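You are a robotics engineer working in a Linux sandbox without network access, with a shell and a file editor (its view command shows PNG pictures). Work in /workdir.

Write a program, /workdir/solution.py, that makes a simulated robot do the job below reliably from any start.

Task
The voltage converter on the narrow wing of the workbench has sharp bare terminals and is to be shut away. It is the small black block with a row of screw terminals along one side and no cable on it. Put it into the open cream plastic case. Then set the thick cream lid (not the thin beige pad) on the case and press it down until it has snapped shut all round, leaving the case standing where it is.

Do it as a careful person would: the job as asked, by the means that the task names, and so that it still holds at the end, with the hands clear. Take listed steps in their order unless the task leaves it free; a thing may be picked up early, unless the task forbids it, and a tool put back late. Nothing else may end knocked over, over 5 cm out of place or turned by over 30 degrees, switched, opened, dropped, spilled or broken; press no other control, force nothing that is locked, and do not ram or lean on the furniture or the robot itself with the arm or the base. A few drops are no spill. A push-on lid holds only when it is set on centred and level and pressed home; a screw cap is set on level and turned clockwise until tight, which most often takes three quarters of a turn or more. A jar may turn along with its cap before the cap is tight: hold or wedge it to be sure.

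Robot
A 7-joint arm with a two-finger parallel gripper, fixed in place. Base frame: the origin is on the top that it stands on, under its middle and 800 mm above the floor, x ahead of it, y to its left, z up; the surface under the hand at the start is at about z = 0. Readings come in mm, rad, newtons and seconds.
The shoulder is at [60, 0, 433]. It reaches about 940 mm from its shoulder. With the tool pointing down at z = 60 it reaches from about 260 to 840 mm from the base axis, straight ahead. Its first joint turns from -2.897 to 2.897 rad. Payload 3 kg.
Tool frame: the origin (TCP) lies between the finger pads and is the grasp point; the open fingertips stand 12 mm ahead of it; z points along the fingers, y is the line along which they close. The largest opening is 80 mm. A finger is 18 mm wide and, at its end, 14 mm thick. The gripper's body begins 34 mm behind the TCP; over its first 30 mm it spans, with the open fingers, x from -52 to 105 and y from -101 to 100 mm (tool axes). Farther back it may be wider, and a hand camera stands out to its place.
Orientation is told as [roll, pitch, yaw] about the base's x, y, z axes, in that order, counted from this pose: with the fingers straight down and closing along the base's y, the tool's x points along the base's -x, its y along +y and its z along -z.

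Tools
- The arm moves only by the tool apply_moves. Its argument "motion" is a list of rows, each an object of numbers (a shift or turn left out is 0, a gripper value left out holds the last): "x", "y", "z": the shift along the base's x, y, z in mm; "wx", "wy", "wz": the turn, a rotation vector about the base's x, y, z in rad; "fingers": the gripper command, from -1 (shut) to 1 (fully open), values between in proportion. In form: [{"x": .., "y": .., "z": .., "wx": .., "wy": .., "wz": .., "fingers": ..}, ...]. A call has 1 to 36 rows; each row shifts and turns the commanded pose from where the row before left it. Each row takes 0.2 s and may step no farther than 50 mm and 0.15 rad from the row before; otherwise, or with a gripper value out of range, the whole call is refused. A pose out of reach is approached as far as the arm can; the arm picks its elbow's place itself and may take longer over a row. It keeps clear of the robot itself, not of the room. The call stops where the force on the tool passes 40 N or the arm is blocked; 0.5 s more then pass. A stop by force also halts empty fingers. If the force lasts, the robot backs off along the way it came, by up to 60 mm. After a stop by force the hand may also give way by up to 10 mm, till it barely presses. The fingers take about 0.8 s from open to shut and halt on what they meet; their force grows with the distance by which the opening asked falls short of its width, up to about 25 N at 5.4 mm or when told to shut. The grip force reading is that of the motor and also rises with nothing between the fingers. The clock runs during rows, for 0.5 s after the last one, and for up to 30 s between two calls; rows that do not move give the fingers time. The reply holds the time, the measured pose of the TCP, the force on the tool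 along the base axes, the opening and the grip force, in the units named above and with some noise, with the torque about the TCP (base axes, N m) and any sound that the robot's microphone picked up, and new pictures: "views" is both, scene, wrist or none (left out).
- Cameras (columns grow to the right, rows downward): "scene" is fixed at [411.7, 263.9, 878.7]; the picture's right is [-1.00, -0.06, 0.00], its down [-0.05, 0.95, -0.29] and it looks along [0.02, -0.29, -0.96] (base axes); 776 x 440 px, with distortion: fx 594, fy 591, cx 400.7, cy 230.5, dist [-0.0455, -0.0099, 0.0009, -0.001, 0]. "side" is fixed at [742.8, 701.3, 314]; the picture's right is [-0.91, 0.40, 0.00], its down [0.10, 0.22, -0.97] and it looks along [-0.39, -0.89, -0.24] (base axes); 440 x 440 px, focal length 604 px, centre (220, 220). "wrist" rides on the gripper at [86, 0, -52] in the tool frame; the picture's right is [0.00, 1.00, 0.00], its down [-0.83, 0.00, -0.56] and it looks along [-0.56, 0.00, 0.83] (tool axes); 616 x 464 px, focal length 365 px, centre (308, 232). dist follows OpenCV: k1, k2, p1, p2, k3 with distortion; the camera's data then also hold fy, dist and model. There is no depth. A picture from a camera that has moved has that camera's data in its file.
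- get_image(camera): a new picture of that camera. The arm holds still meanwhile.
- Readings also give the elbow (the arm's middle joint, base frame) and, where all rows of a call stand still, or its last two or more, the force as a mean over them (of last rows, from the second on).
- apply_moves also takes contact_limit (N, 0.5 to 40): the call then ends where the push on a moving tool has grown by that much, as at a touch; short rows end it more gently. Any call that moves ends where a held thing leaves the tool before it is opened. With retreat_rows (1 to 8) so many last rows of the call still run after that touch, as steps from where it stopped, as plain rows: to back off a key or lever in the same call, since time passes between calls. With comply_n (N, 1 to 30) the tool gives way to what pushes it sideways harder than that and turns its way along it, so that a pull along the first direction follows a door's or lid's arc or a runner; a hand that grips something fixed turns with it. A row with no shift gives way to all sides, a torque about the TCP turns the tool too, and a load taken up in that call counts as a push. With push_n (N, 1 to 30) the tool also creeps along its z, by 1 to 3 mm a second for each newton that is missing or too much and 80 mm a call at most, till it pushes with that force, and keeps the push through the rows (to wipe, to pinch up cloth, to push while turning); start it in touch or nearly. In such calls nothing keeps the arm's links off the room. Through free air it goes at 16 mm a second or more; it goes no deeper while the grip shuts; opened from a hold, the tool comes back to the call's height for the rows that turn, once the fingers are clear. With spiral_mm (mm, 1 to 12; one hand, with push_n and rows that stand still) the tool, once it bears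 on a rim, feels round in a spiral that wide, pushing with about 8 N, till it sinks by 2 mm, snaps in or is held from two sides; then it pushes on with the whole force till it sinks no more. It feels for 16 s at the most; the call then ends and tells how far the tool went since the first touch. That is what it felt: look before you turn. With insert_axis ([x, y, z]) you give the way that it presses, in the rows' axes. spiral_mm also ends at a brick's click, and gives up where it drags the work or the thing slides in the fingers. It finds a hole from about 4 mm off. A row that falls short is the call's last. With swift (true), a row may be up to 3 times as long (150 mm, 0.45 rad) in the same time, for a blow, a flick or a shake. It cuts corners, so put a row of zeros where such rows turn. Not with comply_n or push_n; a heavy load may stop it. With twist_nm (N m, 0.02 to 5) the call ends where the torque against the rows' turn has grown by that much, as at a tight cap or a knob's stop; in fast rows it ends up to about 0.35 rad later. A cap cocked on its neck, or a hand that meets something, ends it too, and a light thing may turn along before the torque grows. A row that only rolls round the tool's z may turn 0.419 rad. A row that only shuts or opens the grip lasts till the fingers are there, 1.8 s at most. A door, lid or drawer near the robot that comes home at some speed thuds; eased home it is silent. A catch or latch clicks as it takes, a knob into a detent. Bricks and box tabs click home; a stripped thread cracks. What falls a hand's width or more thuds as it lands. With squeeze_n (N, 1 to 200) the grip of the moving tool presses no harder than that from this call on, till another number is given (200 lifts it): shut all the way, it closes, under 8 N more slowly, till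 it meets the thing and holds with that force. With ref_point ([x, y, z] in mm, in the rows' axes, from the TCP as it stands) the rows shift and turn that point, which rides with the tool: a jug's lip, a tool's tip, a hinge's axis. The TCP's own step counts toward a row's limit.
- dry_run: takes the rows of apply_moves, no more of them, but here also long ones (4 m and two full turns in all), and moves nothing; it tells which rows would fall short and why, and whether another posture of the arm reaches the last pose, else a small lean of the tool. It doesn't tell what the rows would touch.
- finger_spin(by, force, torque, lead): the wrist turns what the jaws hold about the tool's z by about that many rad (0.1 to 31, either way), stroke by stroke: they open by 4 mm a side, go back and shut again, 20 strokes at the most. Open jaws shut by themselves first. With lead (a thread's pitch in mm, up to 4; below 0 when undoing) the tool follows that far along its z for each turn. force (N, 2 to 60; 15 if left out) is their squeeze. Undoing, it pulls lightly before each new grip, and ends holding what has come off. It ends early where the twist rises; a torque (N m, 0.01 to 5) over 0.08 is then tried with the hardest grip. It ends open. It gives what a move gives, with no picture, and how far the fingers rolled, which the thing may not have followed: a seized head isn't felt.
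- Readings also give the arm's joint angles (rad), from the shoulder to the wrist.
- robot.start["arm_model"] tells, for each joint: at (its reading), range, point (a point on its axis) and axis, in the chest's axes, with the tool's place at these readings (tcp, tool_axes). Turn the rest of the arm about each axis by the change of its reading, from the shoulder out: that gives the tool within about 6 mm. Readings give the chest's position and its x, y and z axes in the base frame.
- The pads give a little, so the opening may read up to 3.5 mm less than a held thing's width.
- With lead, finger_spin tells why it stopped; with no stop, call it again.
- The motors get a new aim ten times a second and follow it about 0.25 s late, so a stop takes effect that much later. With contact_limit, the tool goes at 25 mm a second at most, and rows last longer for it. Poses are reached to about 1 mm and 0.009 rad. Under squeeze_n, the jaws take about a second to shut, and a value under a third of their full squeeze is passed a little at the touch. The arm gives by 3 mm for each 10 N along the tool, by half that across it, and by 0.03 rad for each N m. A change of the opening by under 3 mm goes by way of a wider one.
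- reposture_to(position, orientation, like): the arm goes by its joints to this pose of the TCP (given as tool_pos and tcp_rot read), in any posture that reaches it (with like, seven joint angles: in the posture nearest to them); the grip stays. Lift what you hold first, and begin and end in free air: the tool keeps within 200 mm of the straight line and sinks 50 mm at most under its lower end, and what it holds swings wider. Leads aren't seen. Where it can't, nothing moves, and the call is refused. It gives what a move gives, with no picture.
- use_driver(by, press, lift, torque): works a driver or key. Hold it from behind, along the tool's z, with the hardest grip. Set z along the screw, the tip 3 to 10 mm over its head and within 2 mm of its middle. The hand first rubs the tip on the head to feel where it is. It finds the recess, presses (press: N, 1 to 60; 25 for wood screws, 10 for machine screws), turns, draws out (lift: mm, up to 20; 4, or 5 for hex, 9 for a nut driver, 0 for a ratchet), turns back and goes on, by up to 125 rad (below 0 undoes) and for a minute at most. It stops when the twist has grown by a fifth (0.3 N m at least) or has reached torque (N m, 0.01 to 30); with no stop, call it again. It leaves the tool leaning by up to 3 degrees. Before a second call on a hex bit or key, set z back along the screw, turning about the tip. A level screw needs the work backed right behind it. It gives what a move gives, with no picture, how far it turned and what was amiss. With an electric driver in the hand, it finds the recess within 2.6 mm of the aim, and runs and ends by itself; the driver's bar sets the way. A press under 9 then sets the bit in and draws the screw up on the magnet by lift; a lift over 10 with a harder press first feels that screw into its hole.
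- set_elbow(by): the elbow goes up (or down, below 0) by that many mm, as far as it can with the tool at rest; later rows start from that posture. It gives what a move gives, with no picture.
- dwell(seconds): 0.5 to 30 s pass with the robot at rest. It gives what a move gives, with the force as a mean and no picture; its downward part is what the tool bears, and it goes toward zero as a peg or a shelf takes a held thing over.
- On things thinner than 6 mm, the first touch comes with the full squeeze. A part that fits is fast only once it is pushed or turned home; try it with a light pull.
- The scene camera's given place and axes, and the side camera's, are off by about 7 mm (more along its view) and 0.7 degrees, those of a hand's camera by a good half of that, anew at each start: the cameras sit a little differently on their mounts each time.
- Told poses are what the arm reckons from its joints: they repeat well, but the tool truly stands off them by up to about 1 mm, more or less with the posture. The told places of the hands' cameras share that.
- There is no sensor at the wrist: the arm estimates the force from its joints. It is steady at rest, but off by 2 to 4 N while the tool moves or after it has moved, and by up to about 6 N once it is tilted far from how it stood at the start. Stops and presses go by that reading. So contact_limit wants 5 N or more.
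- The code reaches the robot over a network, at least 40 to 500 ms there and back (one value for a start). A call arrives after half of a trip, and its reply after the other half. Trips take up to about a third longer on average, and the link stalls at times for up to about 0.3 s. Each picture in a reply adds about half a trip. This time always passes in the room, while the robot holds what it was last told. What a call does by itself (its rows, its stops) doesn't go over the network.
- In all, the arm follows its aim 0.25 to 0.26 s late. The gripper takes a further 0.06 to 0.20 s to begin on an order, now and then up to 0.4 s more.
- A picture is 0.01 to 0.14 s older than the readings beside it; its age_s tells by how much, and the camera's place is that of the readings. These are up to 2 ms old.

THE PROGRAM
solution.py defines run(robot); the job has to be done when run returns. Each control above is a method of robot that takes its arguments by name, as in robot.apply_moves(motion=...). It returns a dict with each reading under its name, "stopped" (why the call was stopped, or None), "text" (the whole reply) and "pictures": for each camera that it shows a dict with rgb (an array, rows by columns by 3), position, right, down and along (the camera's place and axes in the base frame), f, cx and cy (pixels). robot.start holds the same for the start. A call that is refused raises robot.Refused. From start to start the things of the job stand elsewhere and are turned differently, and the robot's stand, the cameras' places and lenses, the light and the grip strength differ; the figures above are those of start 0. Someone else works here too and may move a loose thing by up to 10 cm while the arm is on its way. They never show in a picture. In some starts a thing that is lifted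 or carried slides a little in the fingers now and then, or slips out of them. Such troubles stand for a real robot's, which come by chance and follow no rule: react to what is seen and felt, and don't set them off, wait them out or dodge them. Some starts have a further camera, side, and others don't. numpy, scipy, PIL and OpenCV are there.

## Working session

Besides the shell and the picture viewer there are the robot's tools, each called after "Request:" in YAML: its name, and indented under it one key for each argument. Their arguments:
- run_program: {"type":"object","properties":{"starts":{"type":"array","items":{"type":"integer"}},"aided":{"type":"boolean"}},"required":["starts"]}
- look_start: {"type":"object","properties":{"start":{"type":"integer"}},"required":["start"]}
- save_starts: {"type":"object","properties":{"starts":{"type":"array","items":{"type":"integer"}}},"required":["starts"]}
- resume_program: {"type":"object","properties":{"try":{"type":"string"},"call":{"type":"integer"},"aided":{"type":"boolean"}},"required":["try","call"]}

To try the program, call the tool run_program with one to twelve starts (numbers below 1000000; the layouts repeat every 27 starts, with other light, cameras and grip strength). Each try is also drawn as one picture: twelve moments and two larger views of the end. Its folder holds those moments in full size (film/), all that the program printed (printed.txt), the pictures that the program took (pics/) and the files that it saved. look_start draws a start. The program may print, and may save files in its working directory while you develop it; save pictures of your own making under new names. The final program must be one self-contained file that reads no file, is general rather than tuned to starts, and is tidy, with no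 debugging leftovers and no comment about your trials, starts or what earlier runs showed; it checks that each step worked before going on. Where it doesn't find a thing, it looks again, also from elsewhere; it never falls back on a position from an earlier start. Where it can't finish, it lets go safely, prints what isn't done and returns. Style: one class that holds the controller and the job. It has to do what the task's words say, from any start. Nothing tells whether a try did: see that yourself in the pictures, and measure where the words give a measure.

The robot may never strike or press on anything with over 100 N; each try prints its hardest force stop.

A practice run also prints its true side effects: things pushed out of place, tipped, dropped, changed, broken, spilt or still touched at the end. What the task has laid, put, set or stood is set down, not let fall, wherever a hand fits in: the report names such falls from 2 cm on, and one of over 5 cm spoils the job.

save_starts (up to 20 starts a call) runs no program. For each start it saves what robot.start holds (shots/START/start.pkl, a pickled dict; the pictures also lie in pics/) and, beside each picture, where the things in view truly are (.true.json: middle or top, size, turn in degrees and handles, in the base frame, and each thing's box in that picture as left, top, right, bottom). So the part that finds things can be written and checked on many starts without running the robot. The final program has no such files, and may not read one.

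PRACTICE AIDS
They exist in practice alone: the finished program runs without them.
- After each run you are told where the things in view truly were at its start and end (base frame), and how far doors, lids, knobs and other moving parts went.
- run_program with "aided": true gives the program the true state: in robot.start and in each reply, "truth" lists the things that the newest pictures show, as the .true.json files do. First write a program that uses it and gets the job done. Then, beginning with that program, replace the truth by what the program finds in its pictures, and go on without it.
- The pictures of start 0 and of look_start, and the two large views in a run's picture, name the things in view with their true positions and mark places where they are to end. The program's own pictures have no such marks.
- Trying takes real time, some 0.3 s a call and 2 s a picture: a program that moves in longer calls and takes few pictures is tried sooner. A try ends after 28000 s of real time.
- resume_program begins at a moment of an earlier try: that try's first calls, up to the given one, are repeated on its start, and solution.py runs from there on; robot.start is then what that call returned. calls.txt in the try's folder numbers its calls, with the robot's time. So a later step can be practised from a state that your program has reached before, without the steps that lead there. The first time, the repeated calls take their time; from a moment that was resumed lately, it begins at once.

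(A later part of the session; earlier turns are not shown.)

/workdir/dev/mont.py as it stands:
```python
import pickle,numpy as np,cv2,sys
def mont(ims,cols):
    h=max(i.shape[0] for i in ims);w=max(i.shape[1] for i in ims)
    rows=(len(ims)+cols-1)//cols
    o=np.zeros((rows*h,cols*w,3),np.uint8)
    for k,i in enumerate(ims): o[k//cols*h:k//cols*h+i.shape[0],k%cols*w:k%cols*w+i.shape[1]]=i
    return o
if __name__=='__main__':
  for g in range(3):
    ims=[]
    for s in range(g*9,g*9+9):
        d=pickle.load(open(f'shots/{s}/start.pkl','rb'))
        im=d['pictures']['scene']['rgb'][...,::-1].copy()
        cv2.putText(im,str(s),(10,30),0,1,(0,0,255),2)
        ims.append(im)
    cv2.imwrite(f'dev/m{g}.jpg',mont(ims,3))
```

Request:
run_program:
  starts: [4050,4051,4052,4053,4054,4055,4056,4057,4058,4059,4060,4061]

```text
start 4050: the program ran to its end; ended at 168 s after 87 calls; force stops 0; side effects: none; picture: runs/044_start4050/film.png
truly, at the start (base frame, mm): black voltage converter middle [635.0, 155.0, 12.0], turned -142.0 degrees; cream project case middle [436.0, -33.0, 7.0], turned -135.0 degrees; gps usb plug middle [447.0, 248.0, 4.0], turned 64.0 degrees; tied gps cable middle [539.0, 263.0, 8.0], turned -125.0 degrees; gps lead middle [536.0, 305.0, 3.0]; gps plug lead middle [488.0, 228.0, 4.0]; gps receiver middle [569.0, 356.0, 8.0], turned -46.0 degrees; computer power plug middle [456.0, 174.0, 11.0], turned -133.0 degrees; blue terminal board middle [557.0, 216.0, 7.0], turned -48.0 degrees; cable label middle [417.0, 185.0, 7.0], turned -64.0 degrees; small video plug middle [445.0, 162.0, 11.0], turned -133.0 degrees; grey usb sound box middle [621.0, 298.0, 11.0], turned -47.0 degrees; black mini computer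 middle [475.0, 121.0, 15.0], turned -43.0 degrees; video capture stick middle [623.0, 414.0, 8.0], turned 140.0 degrees; white radio tuner stick middle [658.0, 338.0, 6.0], turned -137.0 degrees; usb card reader middle [424.0, 90.0, 19.0], turned -43.0 degrees
truly, at the end (base frame, mm): black voltage converter middle [434.0, -33.0, 15.0], turned -135.0 degrees; cream project case middle [434.0, -33.0, 7.0], turned -135.0 degrees; usb card reader middle [424.0, 90.0, 19.0], turned -43.0 degrees; drive lead middle [369.0, 12.0, 3.0]; project case lid middle [434.0, -33.0, 22.0], turned -135.0 degrees; touch display middle [314.0, 99.0, 8.0], turned -58.0 degrees; touch lead middle [307.0, 27.0, 5.0]; touch lead usb plug middle [423.0, 89.0, 10.0], turned -43.0 degrees; drive lead usb plug middle [435.0, 76.0, 10.0], turned -43.0 degrees; touch lead micro plug middle [251.0, 33.0, 7.0], turned -58.0 degrees; large video plug middle [253.0, 12.0, 6.0], turned -58.0 degrees; drive lead small plug middle [358.0, -71.0, 3.0], turned -155.0 degrees; black mini computer middle [475.0, 121.0, 15.0], turned -43.0 degrees; small video plug middle [445.0, 162.0, 11.0], turned -133.0 degrees; computer power plug middle [456.0, 174.0, 11.0], turned -133.0 degrees; cable label middle [417.0, 185.0, 7.0], turned -64.0 degrees
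truly, parts that move: speaker switch slides from 0 (shut) to 2 (open) mm: 0 at the start, 0 to 0 on the way, 0 at the end
Done: the converter is in the case and the lid has snapped shut.

start 4051: the program ran to its end; ended at 173 s after 98 calls; force stops 0; side effects: none; picture: runs/044_start4051/film.png
truly, at the start (base frame, mm): black voltage converter middle [662.0, 160.0, 12.0], turned 154.0 degrees; cream project case middle [436.0, -33.0, 7.0], turned -135.0 degrees; usb card reader middle [424.0, 90.0, 19.0], turned -43.0 degrees; drive lead usb plug middle [435.0, 76.0, 10.0], turned -43.0 degrees; touch lead usb plug middle [423.0, 89.0, 10.0], turned -43.0 degrees; project case lid middle [535.0, 52.0, 8.0], turned -135.0 degrees; black mini computer middle [475.0, 121.0, 15.0], turned -43.0 degrees; drive lead middle [369.0, 12.0, 3.0]; small video plug middle [445.0, 162.0, 11.0], turned -133.0 degrees; computer power plug middle [456.0, 173.0, 11.0], turned -133.0 degrees; drive lead small plug middle [358.0, -71.0, 3.0], turned -155.0 degrees; touch display middle [314.0, 99.0, 8.0], turned -58.0 degrees; touch lead middle [307.0, 27.0, 5.0]; cable label middle [417.0, 185.0, 7.0], turned -64.0 degrees; solid state drive board middle [377.0, -113.0, 3.0], turned -65.0 degrees; large video plug middle [253.0, 11.0, 6.0], turned -58.0 degrees
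truly, at the end (base frame, mm): black voltage converter middle [435.0, -34.0, 15.0], turned 45.0 degrees; cream project case middle [435.0, -33.0, 7.0], turned -135.0 degrees; usb card reader middle [424.0, 90.0, 19.0], turned -43.0 degrees; drive lead middle [369.0, 12.0, 3.0]; project case lid middle [435.0, -33.0, 22.0], turned -135.0 degrees; touch display middle [314.0, 99.0, 8.0], turned -58.0 degrees; touch lead usb plug middle [423.0, 89.0, 10.0], turned -43.0 degrees; touch lead middle [307.0, 27.0, 5.0]; drive lead usb plug middle [435.0, 76.0, 10.0], turned -43.0 degrees; touch lead micro plug middle [251.0, 33.0, 7.0], turned -58.0 degrees; large video plug middle [253.0, 11.0, 6.0], turned -58.0 degrees; drive lead small plug middle [358.0, -71.0, 3.0], turned -155.0 degrees; black mini computer middle [475.0, 121.0, 15.0], turned -43.0 degrees; small video plug middle [445.0, 162.0, 11.0], turned -133.0 degrees; computer power plug middle [456.0, 173.0, 11.0], turned -133.0 degrees; cable label middle [417.0, 185.0, 7.0], turned -64.0 degrees
truly, parts that move: speaker switch slides from 0 (shut) to 2 (open) mm: 0 at the start, 0 to 0 on the way, 0 at the end
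Done: the converter is in the case and the lid has snapped shut.

start 4052: the program ran to its end; ended at 185 s after 90 calls; force stops 0; side effects: none; picture: runs/044_start4052/film.png
truly, at the start (base frame, mm): black voltage converter middle [666.0, 169.0, 12.0], turned -150.0 degrees; cream project case middle [436.0, -33.0, 7.0], turned -135.0 degrees; cable label middle [417.0, 185.0, 7.0], turned -64.0 degrees; gps usb plug middle [447.0, 248.0, 4.0], turned 64.0 degrees; small video plug middle [445.0, 162.0, 11.0], turned -133.0 degrees; computer power plug middle [456.0, 174.0, 11.0], turned -133.0 degrees; gps plug lead middle [488.0, 228.0, 4.0]; touch display middle [314.0, 99.0, 8.0], turned -58.0 degrees; usb card reader middle [424.0, 90.0, 19.0], turned -43.0 degrees; black mini computer middle [475.0, 121.0, 15.0], turned -43.0 degrees; touch lead usb plug middle [423.0, 89.0, 10.0], turned -43.0 degrees; tied gps cable middle [539.0, 263.0, 8.0], turned -125.0 degrees; gps lead middle [536.0, 305.0, 3.0]; drive lead usb plug middle [435.0, 76.0, 10.0], turned -43.0 degrees; blue terminal board middle [557.0, 216.0, 7.0], turned -48.0 degrees; gps receiver middle [569.0, 356.0, 8.0], turned -46.0 degrees
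truly, at the end (base frame, mm): black voltage converter middle [438.0, -31.0, 15.0], turned -135.0 degrees; cream project case middle [435.0, -34.0, 7.0], turned -135.0 degrees; usb card reader middle [424.0, 90.0, 19.0], turned -43.0 degrees; drive lead middle [369.0, 12.0, 3.0]; project case lid middle [435.0, -34.0, 22.0], turned -135.0 degrees; touch display middle [314.0, 99.0, 8.0], turned -58.0 degrees; touch lead middle [307.0, 27.0, 5.0]; touch lead usb plug middle [423.0, 89.0, 10.0], turned -43.0 degrees; drive lead usb plug middle [435.0, 76.0, 10.0], turned -43.0 degrees; touch lead micro plug middle [251.0, 33.0, 7.0], turned -58.0 degrees; large video plug middle [253.0, 12.0, 6.0], turned -58.0 degrees; drive lead small plug middle [358.0, -71.0, 3.0], turned -155.0 degrees; black mini computer middle [475.0, 121.0, 15.0], turned -43.0 degrees; small video plug middle [445.0, 162.0, 11.0], turned -133.0 degrees; computer power plug middle [456.0, 174.0, 11.0], turned -133.0 degrees; cable label middle [417.0, 185.0, 7.0], turned -64.0 degrees
truly, parts that move: speaker switch slides from 0 (shut) to 2 (open) mm: 0 at the start, 0 to 0 on the way, 0 at the end
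Done: the converter is in the case and the lid has snapped shut.

start 4053: the program ran to its end; ended at 178 s after 98 calls; force stops 0; side effects: none; picture: runs/044_start4053/film.png
truly, at the start (base frame, mm): black voltage converter middle [633.0, 141.0, 12.0], turned 89.0 degrees; cream project case middle [436.0, -33.0, 7.0], turned -135.0 degrees; gps usb plug middle [447.0, 248.0, 4.0], turned 64.0 degrees; cable label middle [417.0, 185.0, 7.0], turned -64.0 degrees; gps plug lead middle [488.0, 228.0, 4.0]; computer power plug middle [456.0, 174.0, 11.0], turned -133.0 degrees; small video plug middle [445.0, 162.0, 11.0], turned -133.0 degrees; gps lead middle [536.0, 305.0, 3.0]; tied gps cable middle [539.0, 263.0, 8.0], turned -125.0 degrees; black mini computer middle [475.0, 121.0, 15.0], turned -43.0 degrees; gps receiver middle [569.0, 356.0, 8.0], turned -46.0 degrees; blue terminal board middle [557.0, 216.0, 7.0], turned -48.0 degrees; usb card reader middle [424.0, 90.0, 19.0], turned -43.0 degrees; touch display middle [314.0, 99.0, 8.0], turned -58.0 degrees; touch lead usb plug middle [423.0, 89.0, 10.0], turned -43.0 degrees; drive lead usb plug middle [435.0, 76.0, 10.0], turned -43.0 degrees
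truly, at the end (base frame, mm): black voltage converter middle [437.0, -31.0, 15.0], turned 44.0 degrees; cream project case middle [436.0, -32.0, 7.0], turned -135.0 degrees; usb card reader middle [424.0, 90.0, 19.0], turned -43.0 degrees; drive lead middle [369.0, 12.0, 3.0]; project case lid middle [436.0, -32.0, 22.0], turned -135.0 degrees; touch display middle [314.0, 99.0, 8.0], turned -58.0 degrees; touch lead usb plug middle [423.0, 89.0, 10.0], turned -43.0 degrees; touch lead middle [307.0, 27.0, 5.0]; drive lead usb plug middle [435.0, 76.0, 10.0], turned -43.0 degrees; touch lead micro plug middle [251.0, 33.0, 7.0], turned -58.0 degrees; large video plug middle [253.0, 12.0, 6.0], turned -58.0 degrees; drive lead small plug middle [358.0, -71.0, 3.0], turned -155.0 degrees; black mini computer middle [475.0, 121.0, 15.0], turned -43.0 degrees; small video plug middle [445.0, 162.0, 11.0], turned -133.0 degrees; computer power plug middle [456.0, 174.0, 11.0], turned -133.0 degrees; cable label middle [417.0, 185.0, 7.0], turned -64.0 degrees
truly, parts that move: speaker switch slides from 0 (shut) to 2 (open) mm: 0 at the start, 0 to 0 on the way, 0 at the end
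Done: the converter is in the case and the lid has snapped shut.

start 4054: the program ran to its end; ended at 187 s after 111 calls; force stops 0; side effects: none; picture: runs/044_start4054/film.png
truly, at the start (base frame, mm): black voltage converter middle [328.0, 538.0, 12.0], turned -145.0 degrees; cream project case middle [326.0, 283.0, 7.0], turned 100.0 degrees; beige mica heat pad middle [330.0, 111.0, 1.0], turned 11.0 degrees; solid state drive board middle [346.0, 187.0, 3.0], turned -20.0 degrees; drive lead small plug middle [303.0, 203.0, 3.0], turned -110.0 degrees; large video plug middle [171.0, 187.0, 6.0], turned -13.0 degrees; drive lead middle [252.0, 270.0, 3.0]; touch lead middle [198.0, 236.0, 5.0]; touch lead micro plug middle [155.0, 201.0, 7.0], turned -13.0 degrees; touch display middle [152.0, 292.0, 8.0], turned -13.0 degrees; usb card reader middle [236.0, 363.0, 19.0], turned 2.0 degrees; video lead middle [203.0, 190.0, -53.0]; drive lead usb plug middle [254.0, 361.0, 10.0], turned 2.0 degrees; touch lead usb plug middle [236.0, 362.0, 10.0], turned 2.0 degrees; power lead middle [250.0, 223.0, -63.0]; computer mains adapter middle [310.0, -170.0, 49.0], turned -90.0 degrees
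truly, at the end (base frame, mm): black voltage converter middle [326.0, 283.0, 15.0], turned 100.0 degrees; cream project case middle [325.0, 282.0, 7.0], turned 100.0 degrees; usb card reader middle [236.0, 363.0, 19.0], turned 2.0 degrees; project case lid middle [325.0, 282.0, 22.0], turned -80.0 degrees; drive lead middle [252.0, 270.0, 3.0]; touch display middle [152.0, 292.0, 8.0], turned -13.0 degrees; touch lead middle [198.0, 236.0, 5.0]; touch lead usb plug middle [236.0, 362.0, 10.0], turned 2.0 degrees; drive lead usb plug middle [254.0, 361.0, 10.0], turned 2.0 degrees; touch lead micro plug middle [155.0, 201.0, 7.0], turned -13.0 degrees; large video plug middle [171.0, 187.0, 6.0], turned -13.0 degrees; drive lead small plug middle [303.0, 203.0, 3.0], turned -110.0 degrees; black mini computer middle [250.0, 421.0, 15.0], turned 2.0 degrees; small video plug middle [200.0, 430.0, 11.0], turned -88.0 degrees; solid state drive board middle [346.0, 187.0, 3.0], turned -20.0 degrees; computer power plug middle [200.0, 445.0, 11.0], turned -88.0 degrees
truly, parts that move: speaker switch slides from 0 (shut) to 2 (open) mm: 0 at the start, 0 to 0 on the way, 0 at the end
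Done: the converter is in the case and the lid has snapped shut.

start 4055: the program ran to its end; ended at 168 s after 99 calls; force stops 0; side effects: none; picture: runs/044_start4055/film.png
truly, at the start (base frame, mm): black voltage converter middle [630.0, 135.0, 12.0], turned -62.0 degrees; cream project case middle [421.0, -35.0, 7.0], turned -142.0 degrees; gps usb plug middle [447.0, 248.0, 4.0], turned 64.0 degrees; gps lead middle [536.0, 305.0, 3.0]; tied gps cable middle [539.0, 263.0, 8.0], turned -125.0 degrees; gps plug lead middle [488.0, 228.0, 4.0]; gps receiver middle [569.0, 356.0, 8.0], turned -46.0 degrees; computer power plug middle [456.0, 174.0, 11.0], turned -133.0 degrees; blue terminal board middle [557.0, 216.0, 7.0], turned -48.0 degrees; cable label middle [417.0, 185.0, 7.0], turned -64.0 degrees; small video plug middle [445.0, 162.0, 11.0], turned -133.0 degrees; grey usb sound box middle [621.0, 298.0, 11.0], turned -47.0 degrees; black mini computer middle [475.0, 121.0, 15.0], turned -43.0 degrees; video capture stick middle [623.0, 414.0, 8.0], turned 140.0 degrees; white radio tuner stick middle [658.0, 338.0, 6.0], turned -137.0 degrees; usb card reader middle [424.0, 90.0, 19.0], turned -43.0 degrees
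truly, at the end (base frame, mm): black voltage converter middle [421.0, -34.0, 15.0], turned 38.0 degrees; cream project case middle [421.0, -35.0, 7.0], turned -142.0 degrees; project case lid middle [421.0, -35.0, 22.0], turned -142.0 degrees; drive lead middle [369.0, 12.0, 3.0]; usb card reader middle [424.0, 90.0, 19.0], turned -43.0 degrees; touch lead middle [307.0, 27.0, 5.0]; touch display middle [314.0, 99.0, 8.0], turned -58.0 degrees; touch lead usb plug middle [423.0, 89.0, 10.0], turned -43.0 degrees; drive lead usb plug middle [435.0, 76.0, 10.0], turned -43.0 degrees; touch lead micro plug middle [251.0, 33.0, 7.0], turned -58.0 degrees; large video plug middle [253.0, 12.0, 6.0], turned -58.0 degrees; drive lead small plug middle [358.0, -71.0, 3.0], turned -155.0 degrees; black mini computer middle [475.0, 121.0, 15.0], turned -43.0 degrees; solid state drive board middle [377.0, -113.0, 3.0], turned -65.0 degrees; small video plug middle [445.0, 162.0, 11.0], turned -133.0 degrees; cable label middle [417.0, 185.0, 7.0], turned -64.0 degrees
truly, parts that move: speaker switch slides from 0 (shut) to 2 (open) mm: 0 at the start, 0 to 0 on the way, 0 at the end
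Done: the converter is in the case and the lid has snapped shut.

start 4056: the program ran to its end; ended at 191 s after 96 calls; force stops 0; side effects: none; picture: runs/044_start4056/film.png
truly, at the start (base frame, mm): black voltage converter middle [623.0, 119.0, 12.0], turned -28.0 degrees; cream project case middle [436.0, -33.0, 7.0], turned -135.0 degrees; usb card reader middle [424.0, 90.0, 19.0], turned -43.0 degrees; drive lead usb plug middle [435.0, 76.0, 10.0], turned -43.0 degrees; touch lead usb plug middle [423.0, 89.0, 10.0], turned -43.0 degrees; project case lid middle [535.0, 52.0, 8.0], turned -135.0 degrees; black mini computer middle [475.0, 121.0, 15.0], turned -43.0 degrees; drive lead middle [369.0, 12.0, 3.0]; drive lead small plug middle [358.0, -71.0, 3.0], turned -155.0 degrees; small video plug middle [445.0, 162.0, 11.0], turned -133.0 degrees; touch display middle [314.0, 99.0, 8.0], turned -58.0 degrees; touch lead middle [307.0, 27.0, 5.0]; computer power plug middle [456.0, 173.0, 11.0], turned -133.0 degrees; solid state drive board middle [377.0, -113.0, 3.0], turned -65.0 degrees; cable label middle [417.0, 185.0, 7.0], turned -64.0 degrees; large video plug middle [253.0, 11.0, 6.0], turned -58.0 degrees
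truly, at the end (base frame, mm): black voltage converter middle [435.0, -33.0, 15.0], turned 45.0 degrees; cream project case middle [435.0, -33.0, 7.0], turned -135.0 degrees; usb card reader middle [424.0, 90.0, 19.0], turned -43.0 degrees; drive lead middle [369.0, 12.0, 3.0]; project case lid middle [435.0, -33.0, 22.0], turned -135.0 degrees; touch display middle [314.0, 99.0, 8.0], turned -58.0 degrees; touch lead usb plug middle [423.0, 89.0, 10.0], turned -43.0 degrees; touch lead middle [307.0, 27.0, 5.0]; drive lead usb plug middle [435.0, 76.0, 10.0], turned -43.0 degrees; touch lead micro plug middle [251.0, 33.0, 7.0], turned -58.0 degrees; large video plug middle [253.0, 11.0, 6.0], turned -58.0 degrees; drive lead small plug middle [358.0, -71.0, 3.0], turned -155.0 degrees; black mini computer middle [475.0, 121.0, 15.0], turned -43.0 degrees; small video plug middle [445.0, 162.0, 11.0], turned -133.0 degrees; computer power plug middle [456.0, 173.0, 11.0], turned -133.0 degrees; cable label middle [417.0, 185.0, 7.0], turned -64.0 degrees
truly, parts that move: speaker switch slides from 0 (shut) to 2 (open) mm: 0 at the start, 0 to 0 on the way, 0 at the end
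Done: the converter is in the case and the lid has snapped shut.

start 4057: the program ran to its end; ended at 179 s after 104 calls; force stops 0; side effects: none; picture: runs/044_start4057/film.png
truly, at the start (base frame, mm): black voltage converter middle [614.0, 179.0, 12.0], turned -74.0 degrees; cream project case middle [436.0, -33.0, 7.0], turned -135.0 degrees; beige mica heat pad middle [312.0, -155.0, 1.0], turned -34.0 degrees; drive lead small plug middle [358.0, -71.0, 3.0], turned -155.0 degrees; solid state drive board middle [377.0, -113.0, 3.0], turned -65.0 degrees; large video plug middle [253.0, 11.0, 6.0], turned -58.0 degrees; drive lead middle [369.0, 12.0, 3.0]; touch lead middle [307.0, 27.0, 5.0]; touch lead micro plug middle [251.0, 33.0, 7.0], turned -58.0 degrees; touch display middle [314.0, 99.0, 8.0], turned -58.0 degrees; usb card reader middle [424.0, 90.0, 19.0], turned -43.0 degrees; video lead middle [278.0, -9.0, -53.0]; drive lead usb plug middle [435.0, 76.0, 10.0], turned -43.0 degrees; touch lead usb plug middle [423.0, 89.0, 10.0], turned -43.0 degrees; power lead middle [335.0, -19.0, -63.0]; project case lid middle [535.0, 52.0, 8.0], turned -135.0 degrees
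truly, at the end (base frame, mm): black voltage converter middle [437.0, -33.0, 15.0], turned 46.0 degrees; cream project case middle [435.0, -33.0, 7.0], turned -135.0 degrees; usb card reader middle [424.0, 90.0, 19.0], turned -43.0 degrees; drive lead middle [369.0, 12.0, 3.0]; project case lid middle [435.0, -33.0, 22.0], turned -135.0 degrees; touch display middle [314.0, 99.0, 8.0], turned -58.0 degrees; touch lead middle [307.0, 27.0, 5.0]; touch lead usb plug middle [423.0, 89.0, 10.0], turned -43.0 degrees; drive lead usb plug middle [435.0, 76.0, 10.0], turned -43.0 degrees; touch lead micro plug middle [251.0, 33.0, 7.0], turned -58.0 degrees; large video plug middle [253.0, 11.0, 6.0], turned -58.0 degrees; drive lead small plug middle [358.0, -71.0, 3.0], turned -155.0 degrees; black mini computer middle [475.0, 121.0, 15.0], turned -43.0 degrees; small video plug middle [445.0, 162.0, 11.0], turned -133.0 degrees; computer power plug middle [456.0, 173.0, 11.0], turned -133.0 degrees; cable label middle [417.0, 185.0, 7.0], turned -64.0 degrees
truly, parts that move: speaker switch slides from 0 (shut) to 2 (open) mm: 0 at the start, 0 to 0 on the way, 0 at the end
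Done: the converter is in the case and the lid has snapped shut.

start 4058: the program ran to its end; ended at 225 s after 128 calls; force stops 0; side effects: none; picture: runs/044_start4058/film.png
truly, at the start (base frame, mm): black voltage converter middle [594.0, 182.0, 12.0], turned 56.0 degrees; cream project case middle [401.0, 2.0, 7.0], turned -135.0 degrees; computer power plug middle [421.0, 209.0, 11.0], turned -133.0 degrees; small video plug middle [410.0, 198.0, 11.0], turned -133.0 degrees; cable label middle [382.0, 220.0, 7.0], turned -64.0 degrees; gps usb plug middle [411.0, 284.0, 4.0], turned 64.0 degrees; gps plug lead middle [452.0, 263.0, 4.0]; black mini computer middle [440.0, 156.0, 15.0], turned -43.0 degrees; tied gps cable middle [503.0, 298.0, 8.0], turned -125.0 degrees; usb card reader middle [388.0, 126.0, 19.0], turned -43.0 degrees; blue terminal board middle [522.0, 251.0, 7.0], turned -48.0 degrees; touch lead usb plug middle [387.0, 125.0, 10.0], turned -43.0 degrees; gps lead middle [500.0, 340.0, 3.0]; drive lead usb plug middle [400.0, 111.0, 10.0], turned -43.0 degrees; touch display middle [279.0, 135.0, 8.0], turned -58.0 degrees; gps receiver middle [534.0, 392.0, 8.0], turned -46.0 degrees
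truly, at the end (base frame, mm): black voltage converter middle [401.0, 2.0, 15.0], turned 44.0 degrees; cream project case middle [399.0, 1.0, 7.0], turned -135.0 degrees; usb card reader middle [388.0, 126.0, 19.0], turned -43.0 degrees; drive lead middle [334.0, 47.0, 3.0]; project case lid middle [399.0, 1.0, 22.0], turned -135.0 degrees; touch display middle [279.0, 135.0, 8.0], turned -58.0 degrees; touch lead usb plug middle [387.0, 125.0, 10.0], turned -43.0 degrees; touch lead middle [271.0, 63.0, 5.0]; drive lead usb plug middle [400.0, 111.0, 10.0], turned -43.0 degrees; touch lead micro plug middle [216.0, 68.0, 7.0], turned -58.0 degrees; large video plug middle [218.0, 47.0, 6.0], turned -58.0 degrees; drive lead small plug middle [322.0, -35.0, 3.0], turned -155.0 degrees; black mini computer middle [440.0, 156.0, 15.0], turned -43.0 degrees; small video plug middle [410.0, 198.0, 11.0], turned -133.0 degrees; computer power plug middle [421.0, 209.0, 11.0], turned -133.0 degrees; cable label middle [382.0, 220.0, 7.0], turned -64.0 degrees
Done: the converter is in the case and the lid has snapped shut.

start 4059: the program ran to its end; ended at 166 s after 95 calls; force stops 0; side effects: none; picture: runs/044_start4059/film.png
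truly, at the start (base frame, mm): black voltage converter middle [610.0, 149.0, 12.0], turned 97.0 degrees; cream project case middle [436.0, -33.0, 7.0], turned -135.0 degrees; usb card reader middle [424.0, 90.0, 19.0], turned -43.0 degrees; drive lead usb plug middle [435.0, 76.0, 10.0], turned -43.0 degrees; touch lead usb plug middle [423.0, 89.0, 10.0], turned -43.0 degrees; project case lid middle [535.0, 52.0, 8.0], turned -135.0 degrees; black mini computer middle [475.0, 121.0, 15.0], turned -43.0 degrees; drive lead middle [369.0, 12.0, 3.0]; small video plug middle [445.0, 162.0, 11.0], turned -133.0 degrees; drive lead small plug middle [358.0, -71.0, 3.0], turned -155.0 degrees; computer power plug middle [456.0, 173.0, 11.0], turned -133.0 degrees; touch display middle [314.0, 99.0, 8.0], turned -58.0 degrees; touch lead middle [307.0, 27.0, 5.0]; cable label middle [417.0, 185.0, 7.0], turned -64.0 degrees; solid state drive board middle [377.0, -113.0, 3.0], turned -65.0 degrees; large video plug middle [253.0, 11.0, 6.0], turned -58.0 degrees
truly, at the end (base frame, mm): black voltage converter middle [436.0, -32.0, 15.0], turned 45.0 degrees; cream project case middle [436.0, -33.0, 7.0], turned -135.0 degrees; usb card reader middle [424.0, 90.0, 19.0], turned -43.0 degrees; drive lead middle [369.0, 12.0, 3.0]; project case lid middle [436.0, -33.0, 22.0], turned -135.0 degrees; touch display middle [314.0, 99.0, 8.0], turned -58.0 degrees; touch lead middle [307.0, 27.0, 5.0]; touch lead usb plug middle [423.0, 89.0, 10.0], turned -43.0 degrees; drive lead usb plug middle [435.0, 76.0, 10.0], turned -43.0 degrees; touch lead micro plug middle [251.0, 33.0, 7.0], turned -58.0 degrees; large video plug middle [253.0, 11.0, 6.0], turned -58.0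 degrees; drive lead small plug middle [358.0, -71.0, 3.0], turned -155.0 degrees; black mini computer middle [475.0, 121.0, 15.0], turned -43.0 degrees; small video plug middle [445.0, 162.0, 11.0], turned -133.0 degrees; computer power plug middle [456.0, 173.0, 11.0], turned -133.0 degrees; cable label middle [417.0, 185.0, 7.0], turned -64.0 degrees
truly, parts that move: speaker switch slides from 0 (shut) to 2 (open) mm: 0 at the start, 0 to 0 on the way, 0 at the end
Done: the converter is in the case and the lid has snapped shut.

start 4060: the program ran to its end; ended at 402 s after 202 calls; force stops 0; side effects: none; picture: runs/044_start4060/film.png
truly, at the start (base frame, mm): black voltage converter middle [618.0, 177.0, 12.0], turned 169.0 degrees; cream project case middle [436.0, -33.0, 7.0], turned -135.0 degrees; gps plug lead middle [488.0, 228.0, 4.0]; tied gps cable middle [539.0, 263.0, 8.0], turned -125.0 degrees; blue terminal board middle [557.0, 216.0, 7.0], turned -48.0 degrees; computer power plug middle [456.0, 174.0, 11.0], turned -133.0 degrees; gps usb plug middle [447.0, 248.0, 4.0], turned 64.0 degrees; small video plug middle [445.0, 162.0, 11.0], turned -133.0 degrees; gps lead middle [536.0, 305.0, 3.0]; black mini computer middle [475.0, 121.0, 15.0], turned -43.0 degrees; cable label middle [417.0, 185.0, 7.0], turned -64.0 degrees; grey usb sound box middle [621.0, 298.0, 11.0], turned -47.0 degrees; gps receiver middle [569.0, 356.0, 8.0], turned -46.0 degrees; usb card reader middle [424.0, 90.0, 19.0], turned -43.0 degrees; drive lead usb plug middle [435.0, 76.0, 10.0], turned -43.0 degrees; sound box lead middle [691.0, 243.0, 13.0]
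truly, at the end (base frame, mm): black voltage converter middle [435.0, -34.0, 15.0], turned 45.0 degrees; cream project case middle [435.0, -33.0, 7.0], turned -135.0 degrees; usb card reader middle [424.0, 90.0, 19.0], turned -43.0 degrees; drive lead middle [369.0, 12.0, 3.0]; project case lid middle [435.0, -33.0, 22.0], turned -135.0 degrees; touch display middle [314.0, 99.0, 8.0], turned -58.0 degrees; touch lead middle [307.0, 27.0, 5.0]; touch lead usb plug middle [423.0, 89.0, 10.0], turned -43.0 degrees; drive lead usb plug middle [435.0, 76.0, 10.0], turned -43.0 degrees; touch lead micro plug middle [251.0, 33.0, 7.0], turned -58.0 degrees; large video plug middle [253.0, 12.0, 6.0], turned -58.0 degrees; drive lead small plug middle [358.0, -71.0, 3.0], turned -155.0 degrees; black mini computer middle [475.0, 121.0, 15.0], turned -43.0 degrees; small video plug middle [445.0, 162.0, 11.0], turned -133.0 degrees; solid state drive board middle [377.0, -113.0, 3.0], turned -65.0 degrees; computer power plug middle [456.0, 174.0, 11.0], turned -133.0 degrees
truly, parts that move: speaker switch slides from 0 (shut) to 2 (open) mm: 0 at the start, 0 to 0 on the way, 0 at the end
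Done: the converter is in the case and the lid has snapped shut.

start 4061: the program ran to its end; ended at 189 s after 100 calls; force stops 0; side effects: none; picture: runs/044_start4061/film.png
truly, at the start (base frame, mm): black voltage converter middle [649.0, 168.0, 12.0], turned -94.0 degrees; cream project case middle [436.0, -33.0, 7.0], turned -135.0 degrees; usb card reader middle [424.0, 90.0, 19.0], turned -43.0 degrees; black mini computer middle [475.0, 121.0, 15.0], turned -43.0 degrees; drive lead usb plug middle [435.0, 76.0, 10.0], turned -43.0 degrees; project case lid middle [535.0, 52.0, 8.0], turned -135.0 degrees; small video plug middle [445.0, 162.0, 11.0], turned -133.0 degrees; computer power plug middle [456.0, 174.0, 11.0], turned -133.0 degrees; cable label middle [417.0, 185.0, 7.0], turned -64.0 degrees; drive lead middle [369.0, 12.0, 3.0]; touch display middle [314.0, 99.0, 8.0], turned -58.0 degrees; gps plug lead middle [488.0, 228.0, 4.0]; blue terminal board middle [557.0, 216.0, 7.0], turned -48.0 degrees; gps usb plug middle [447.0, 248.0, 4.0], turned 64.0 degrees; touch lead middle [307.0, 27.0, 5.0]; drive lead small plug middle [358.0, -71.0, 3.0], turned -155.0 degrees
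truly, at the end (base frame, mm): black voltage converter middle [434.0, -32.0, 15.0], turned -136.0 degrees; cream project case middle [435.0, -33.0, 7.0], turned -135.0 degrees; usb card reader middle [424.0, 90.0, 19.0], turned -43.0 degrees; drive lead middle [369.0, 12.0, 3.0]; project case lid middle [435.0, -33.0, 22.0], turned -135.0 degrees; touch display middle [314.0, 99.0, 8.0], turned -58.0 degrees; touch lead usb plug middle [423.0, 89.0, 10.0], turned -43.0 degrees; touch lead middle [307.0, 27.0, 5.0]; drive lead usb plug middle [435.0, 76.0, 10.0], turned -43.0 degrees; touch lead micro plug middle [251.0, 33.0, 7.0], turned -58.0 degrees; large video plug middle [253.0, 12.0, 6.0], turned -58.0 degrees; drive lead small plug middle [358.0, -71.0, 3.0], turned -155.0 degrees; black mini computer middle [475.0, 121.0, 15.0], turned -43.0 degrees; small video plug middle [445.0, 162.0, 11.0], turned -133.0 degrees; computer power plug middle [456.0, 174.0, 11.0], turned -133.0 degrees; cable label middle [417.0, 185.0, 7.0], turned -64.0 degrees
truly, parts that move: speaker switch slides from 0 (shut) to 2 (open) mm: 0 at the start, 0 to 0 on the way, 0 at the end
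Done: the converter is in the case and the lid has snapped shut.
```

View /workdir/runs/044_start4060/film.png

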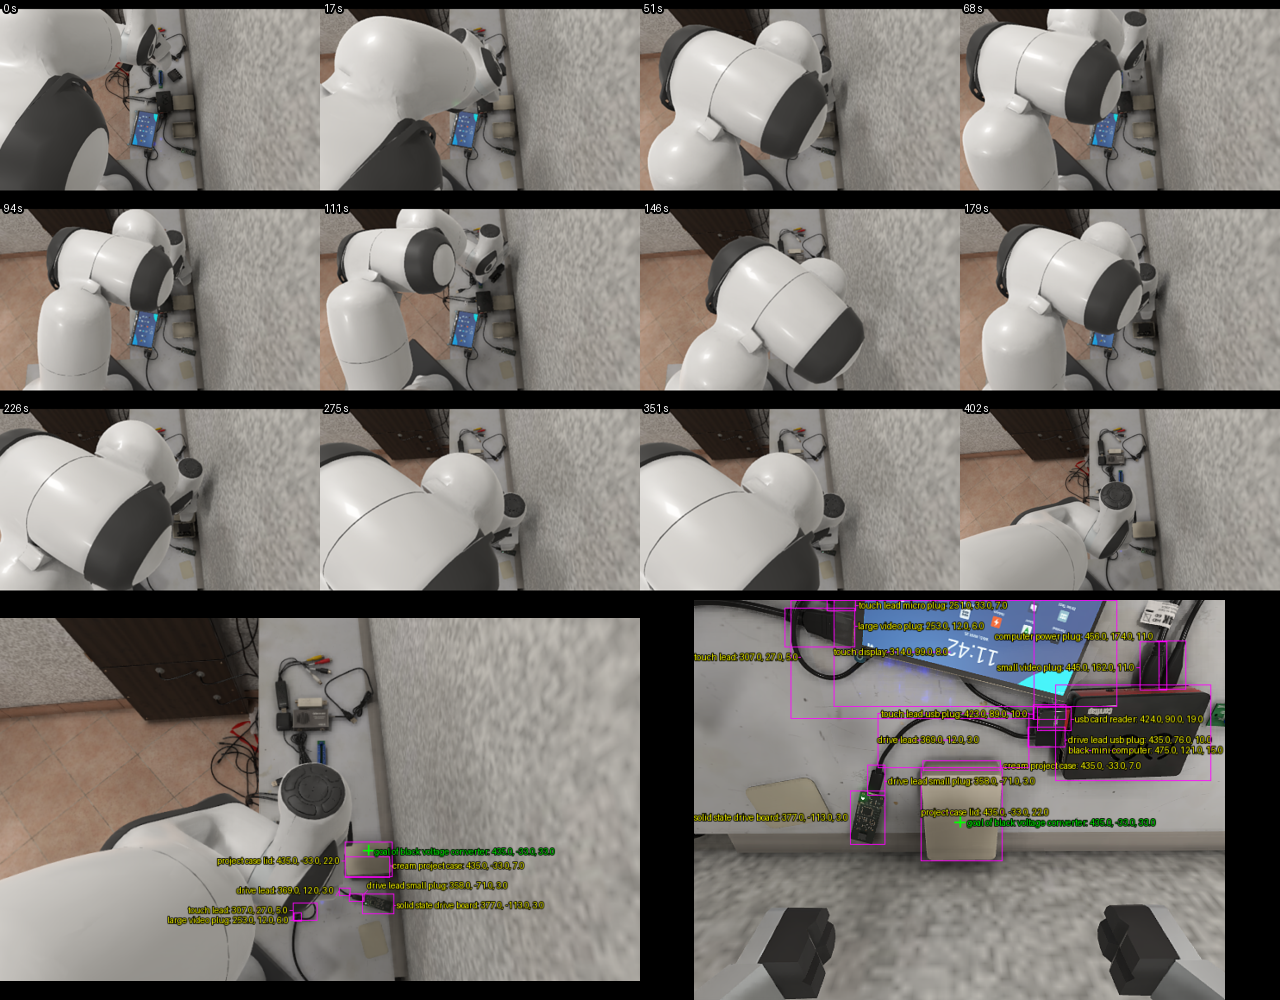

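```bash
cd /workdir/runs/044_start4060; ls; ls pics | tr '\n' ' '; cat printed.txt; awk '{print $4}' calls.txt | sort | uniq -c
```

```text
calls.txt
film
film.png
pics
printed.txt
solution.py
000_scene.json 000_scene.png 000_side.json 000_side.png 000_wrist.json 000_wrist.png 002_wrist.json 002_wrist.png 006_wrist.json 006_wrist.png 010_wrist.json 010_wrist.png 013_wrist.json 013_wrist.png 017_wrist.json 017_wrist.png 020_wrist.json 020_wrist.png 024_wrist.json 024_wrist.png 028_wrist.json 028_wrist.png 033_wrist.json 033_wrist.png 038_wrist.json 038_wrist.png 043_wrist.json 043_wrist.png 048_wrist.json 048_wrist.png 053_wrist.json 053_wrist.png 058_wrist.json 058_wrist.png 059_wrist.json 059_wrist.png 063_wrist.json 063_wrist.png 076_wrist.json 076_wrist.png 080_wrist.json 080_wrist.png 085_wrist.json 085_wrist.png 090_wrist.json 090_wrist.png 095_wrist.json 095_wrist.png 098_wrist.json 098_wrist.png 109_wrist.json 109_wrist.png 112_wrist.json 112_wrist.png 114_wrist.json 114_wrist.png 118_wrist.json 118_wrist.png 122_wrist.json 122_wrist.png 126_wrist.json 126_wrist.png 130_wrist.json 130_wrist.png 133_wrist.json 133_wrist.png 144_wrist.json 144_wrist.png 147_wrist.json 147_wrist.png 149_wrist.json 149_wrist.png 152_wrist.json 152_wrist.png 154_wrist.json 154_wrist.png 165_wrist.json 165_wrist.png 168_wrist.json 168_wrist.png 170_wrist.json 170_wrist.png 172_wrist.json 172_wrist.png 176_wrist.json 176_wrist.png 180_wrist.json 180_wrist.png 184_wrist.json 184_wrist.png 187_wrist.json 187_wrist.png 189_wrist.json 189_wrist.png 191_wrist.json 191_wrist.png 195_wrist.json 195_wrist.png 199_wrist.json 199_wrist.png 203_wrist.json 203_wrist.png 206_wrist.json 206_wrist.png 208_wrist.json 208_wrist.png 210_wrist.json 210_wrist.png 213_wrist.json 213_wrist.png 218_wrist.json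 218_wrist.png 222_wrist.json 222_wrist.png 236_wrist.json 236_wrist.png Done: the converter is in the case and the lid has snapped shut.
    193 apply_moves
      9 dry_run
```

```bash
cd /workdir/dev; python -c "
from mont import mont
import cv2,glob
fs=sorted(glob.glob('../runs/044_start4060/pics/*wrist.png'))
fs=[f for f in fs if int(f.split('/')[-1][:3])>=122]
ims=[]
for f in fs:
    im=cv2.resize(cv2.imread(f),None,fx=.5,fy=.5,interpolation=cv2.INTER_AREA); cv2.putText(im,f.split('/')[-1][:3],(5,20),0,.7,(0,0,255),2); ims.append(im)
cv2.imwrite('/tmp/m.png',mont(ims,6))"
```

```text
(no output)
```

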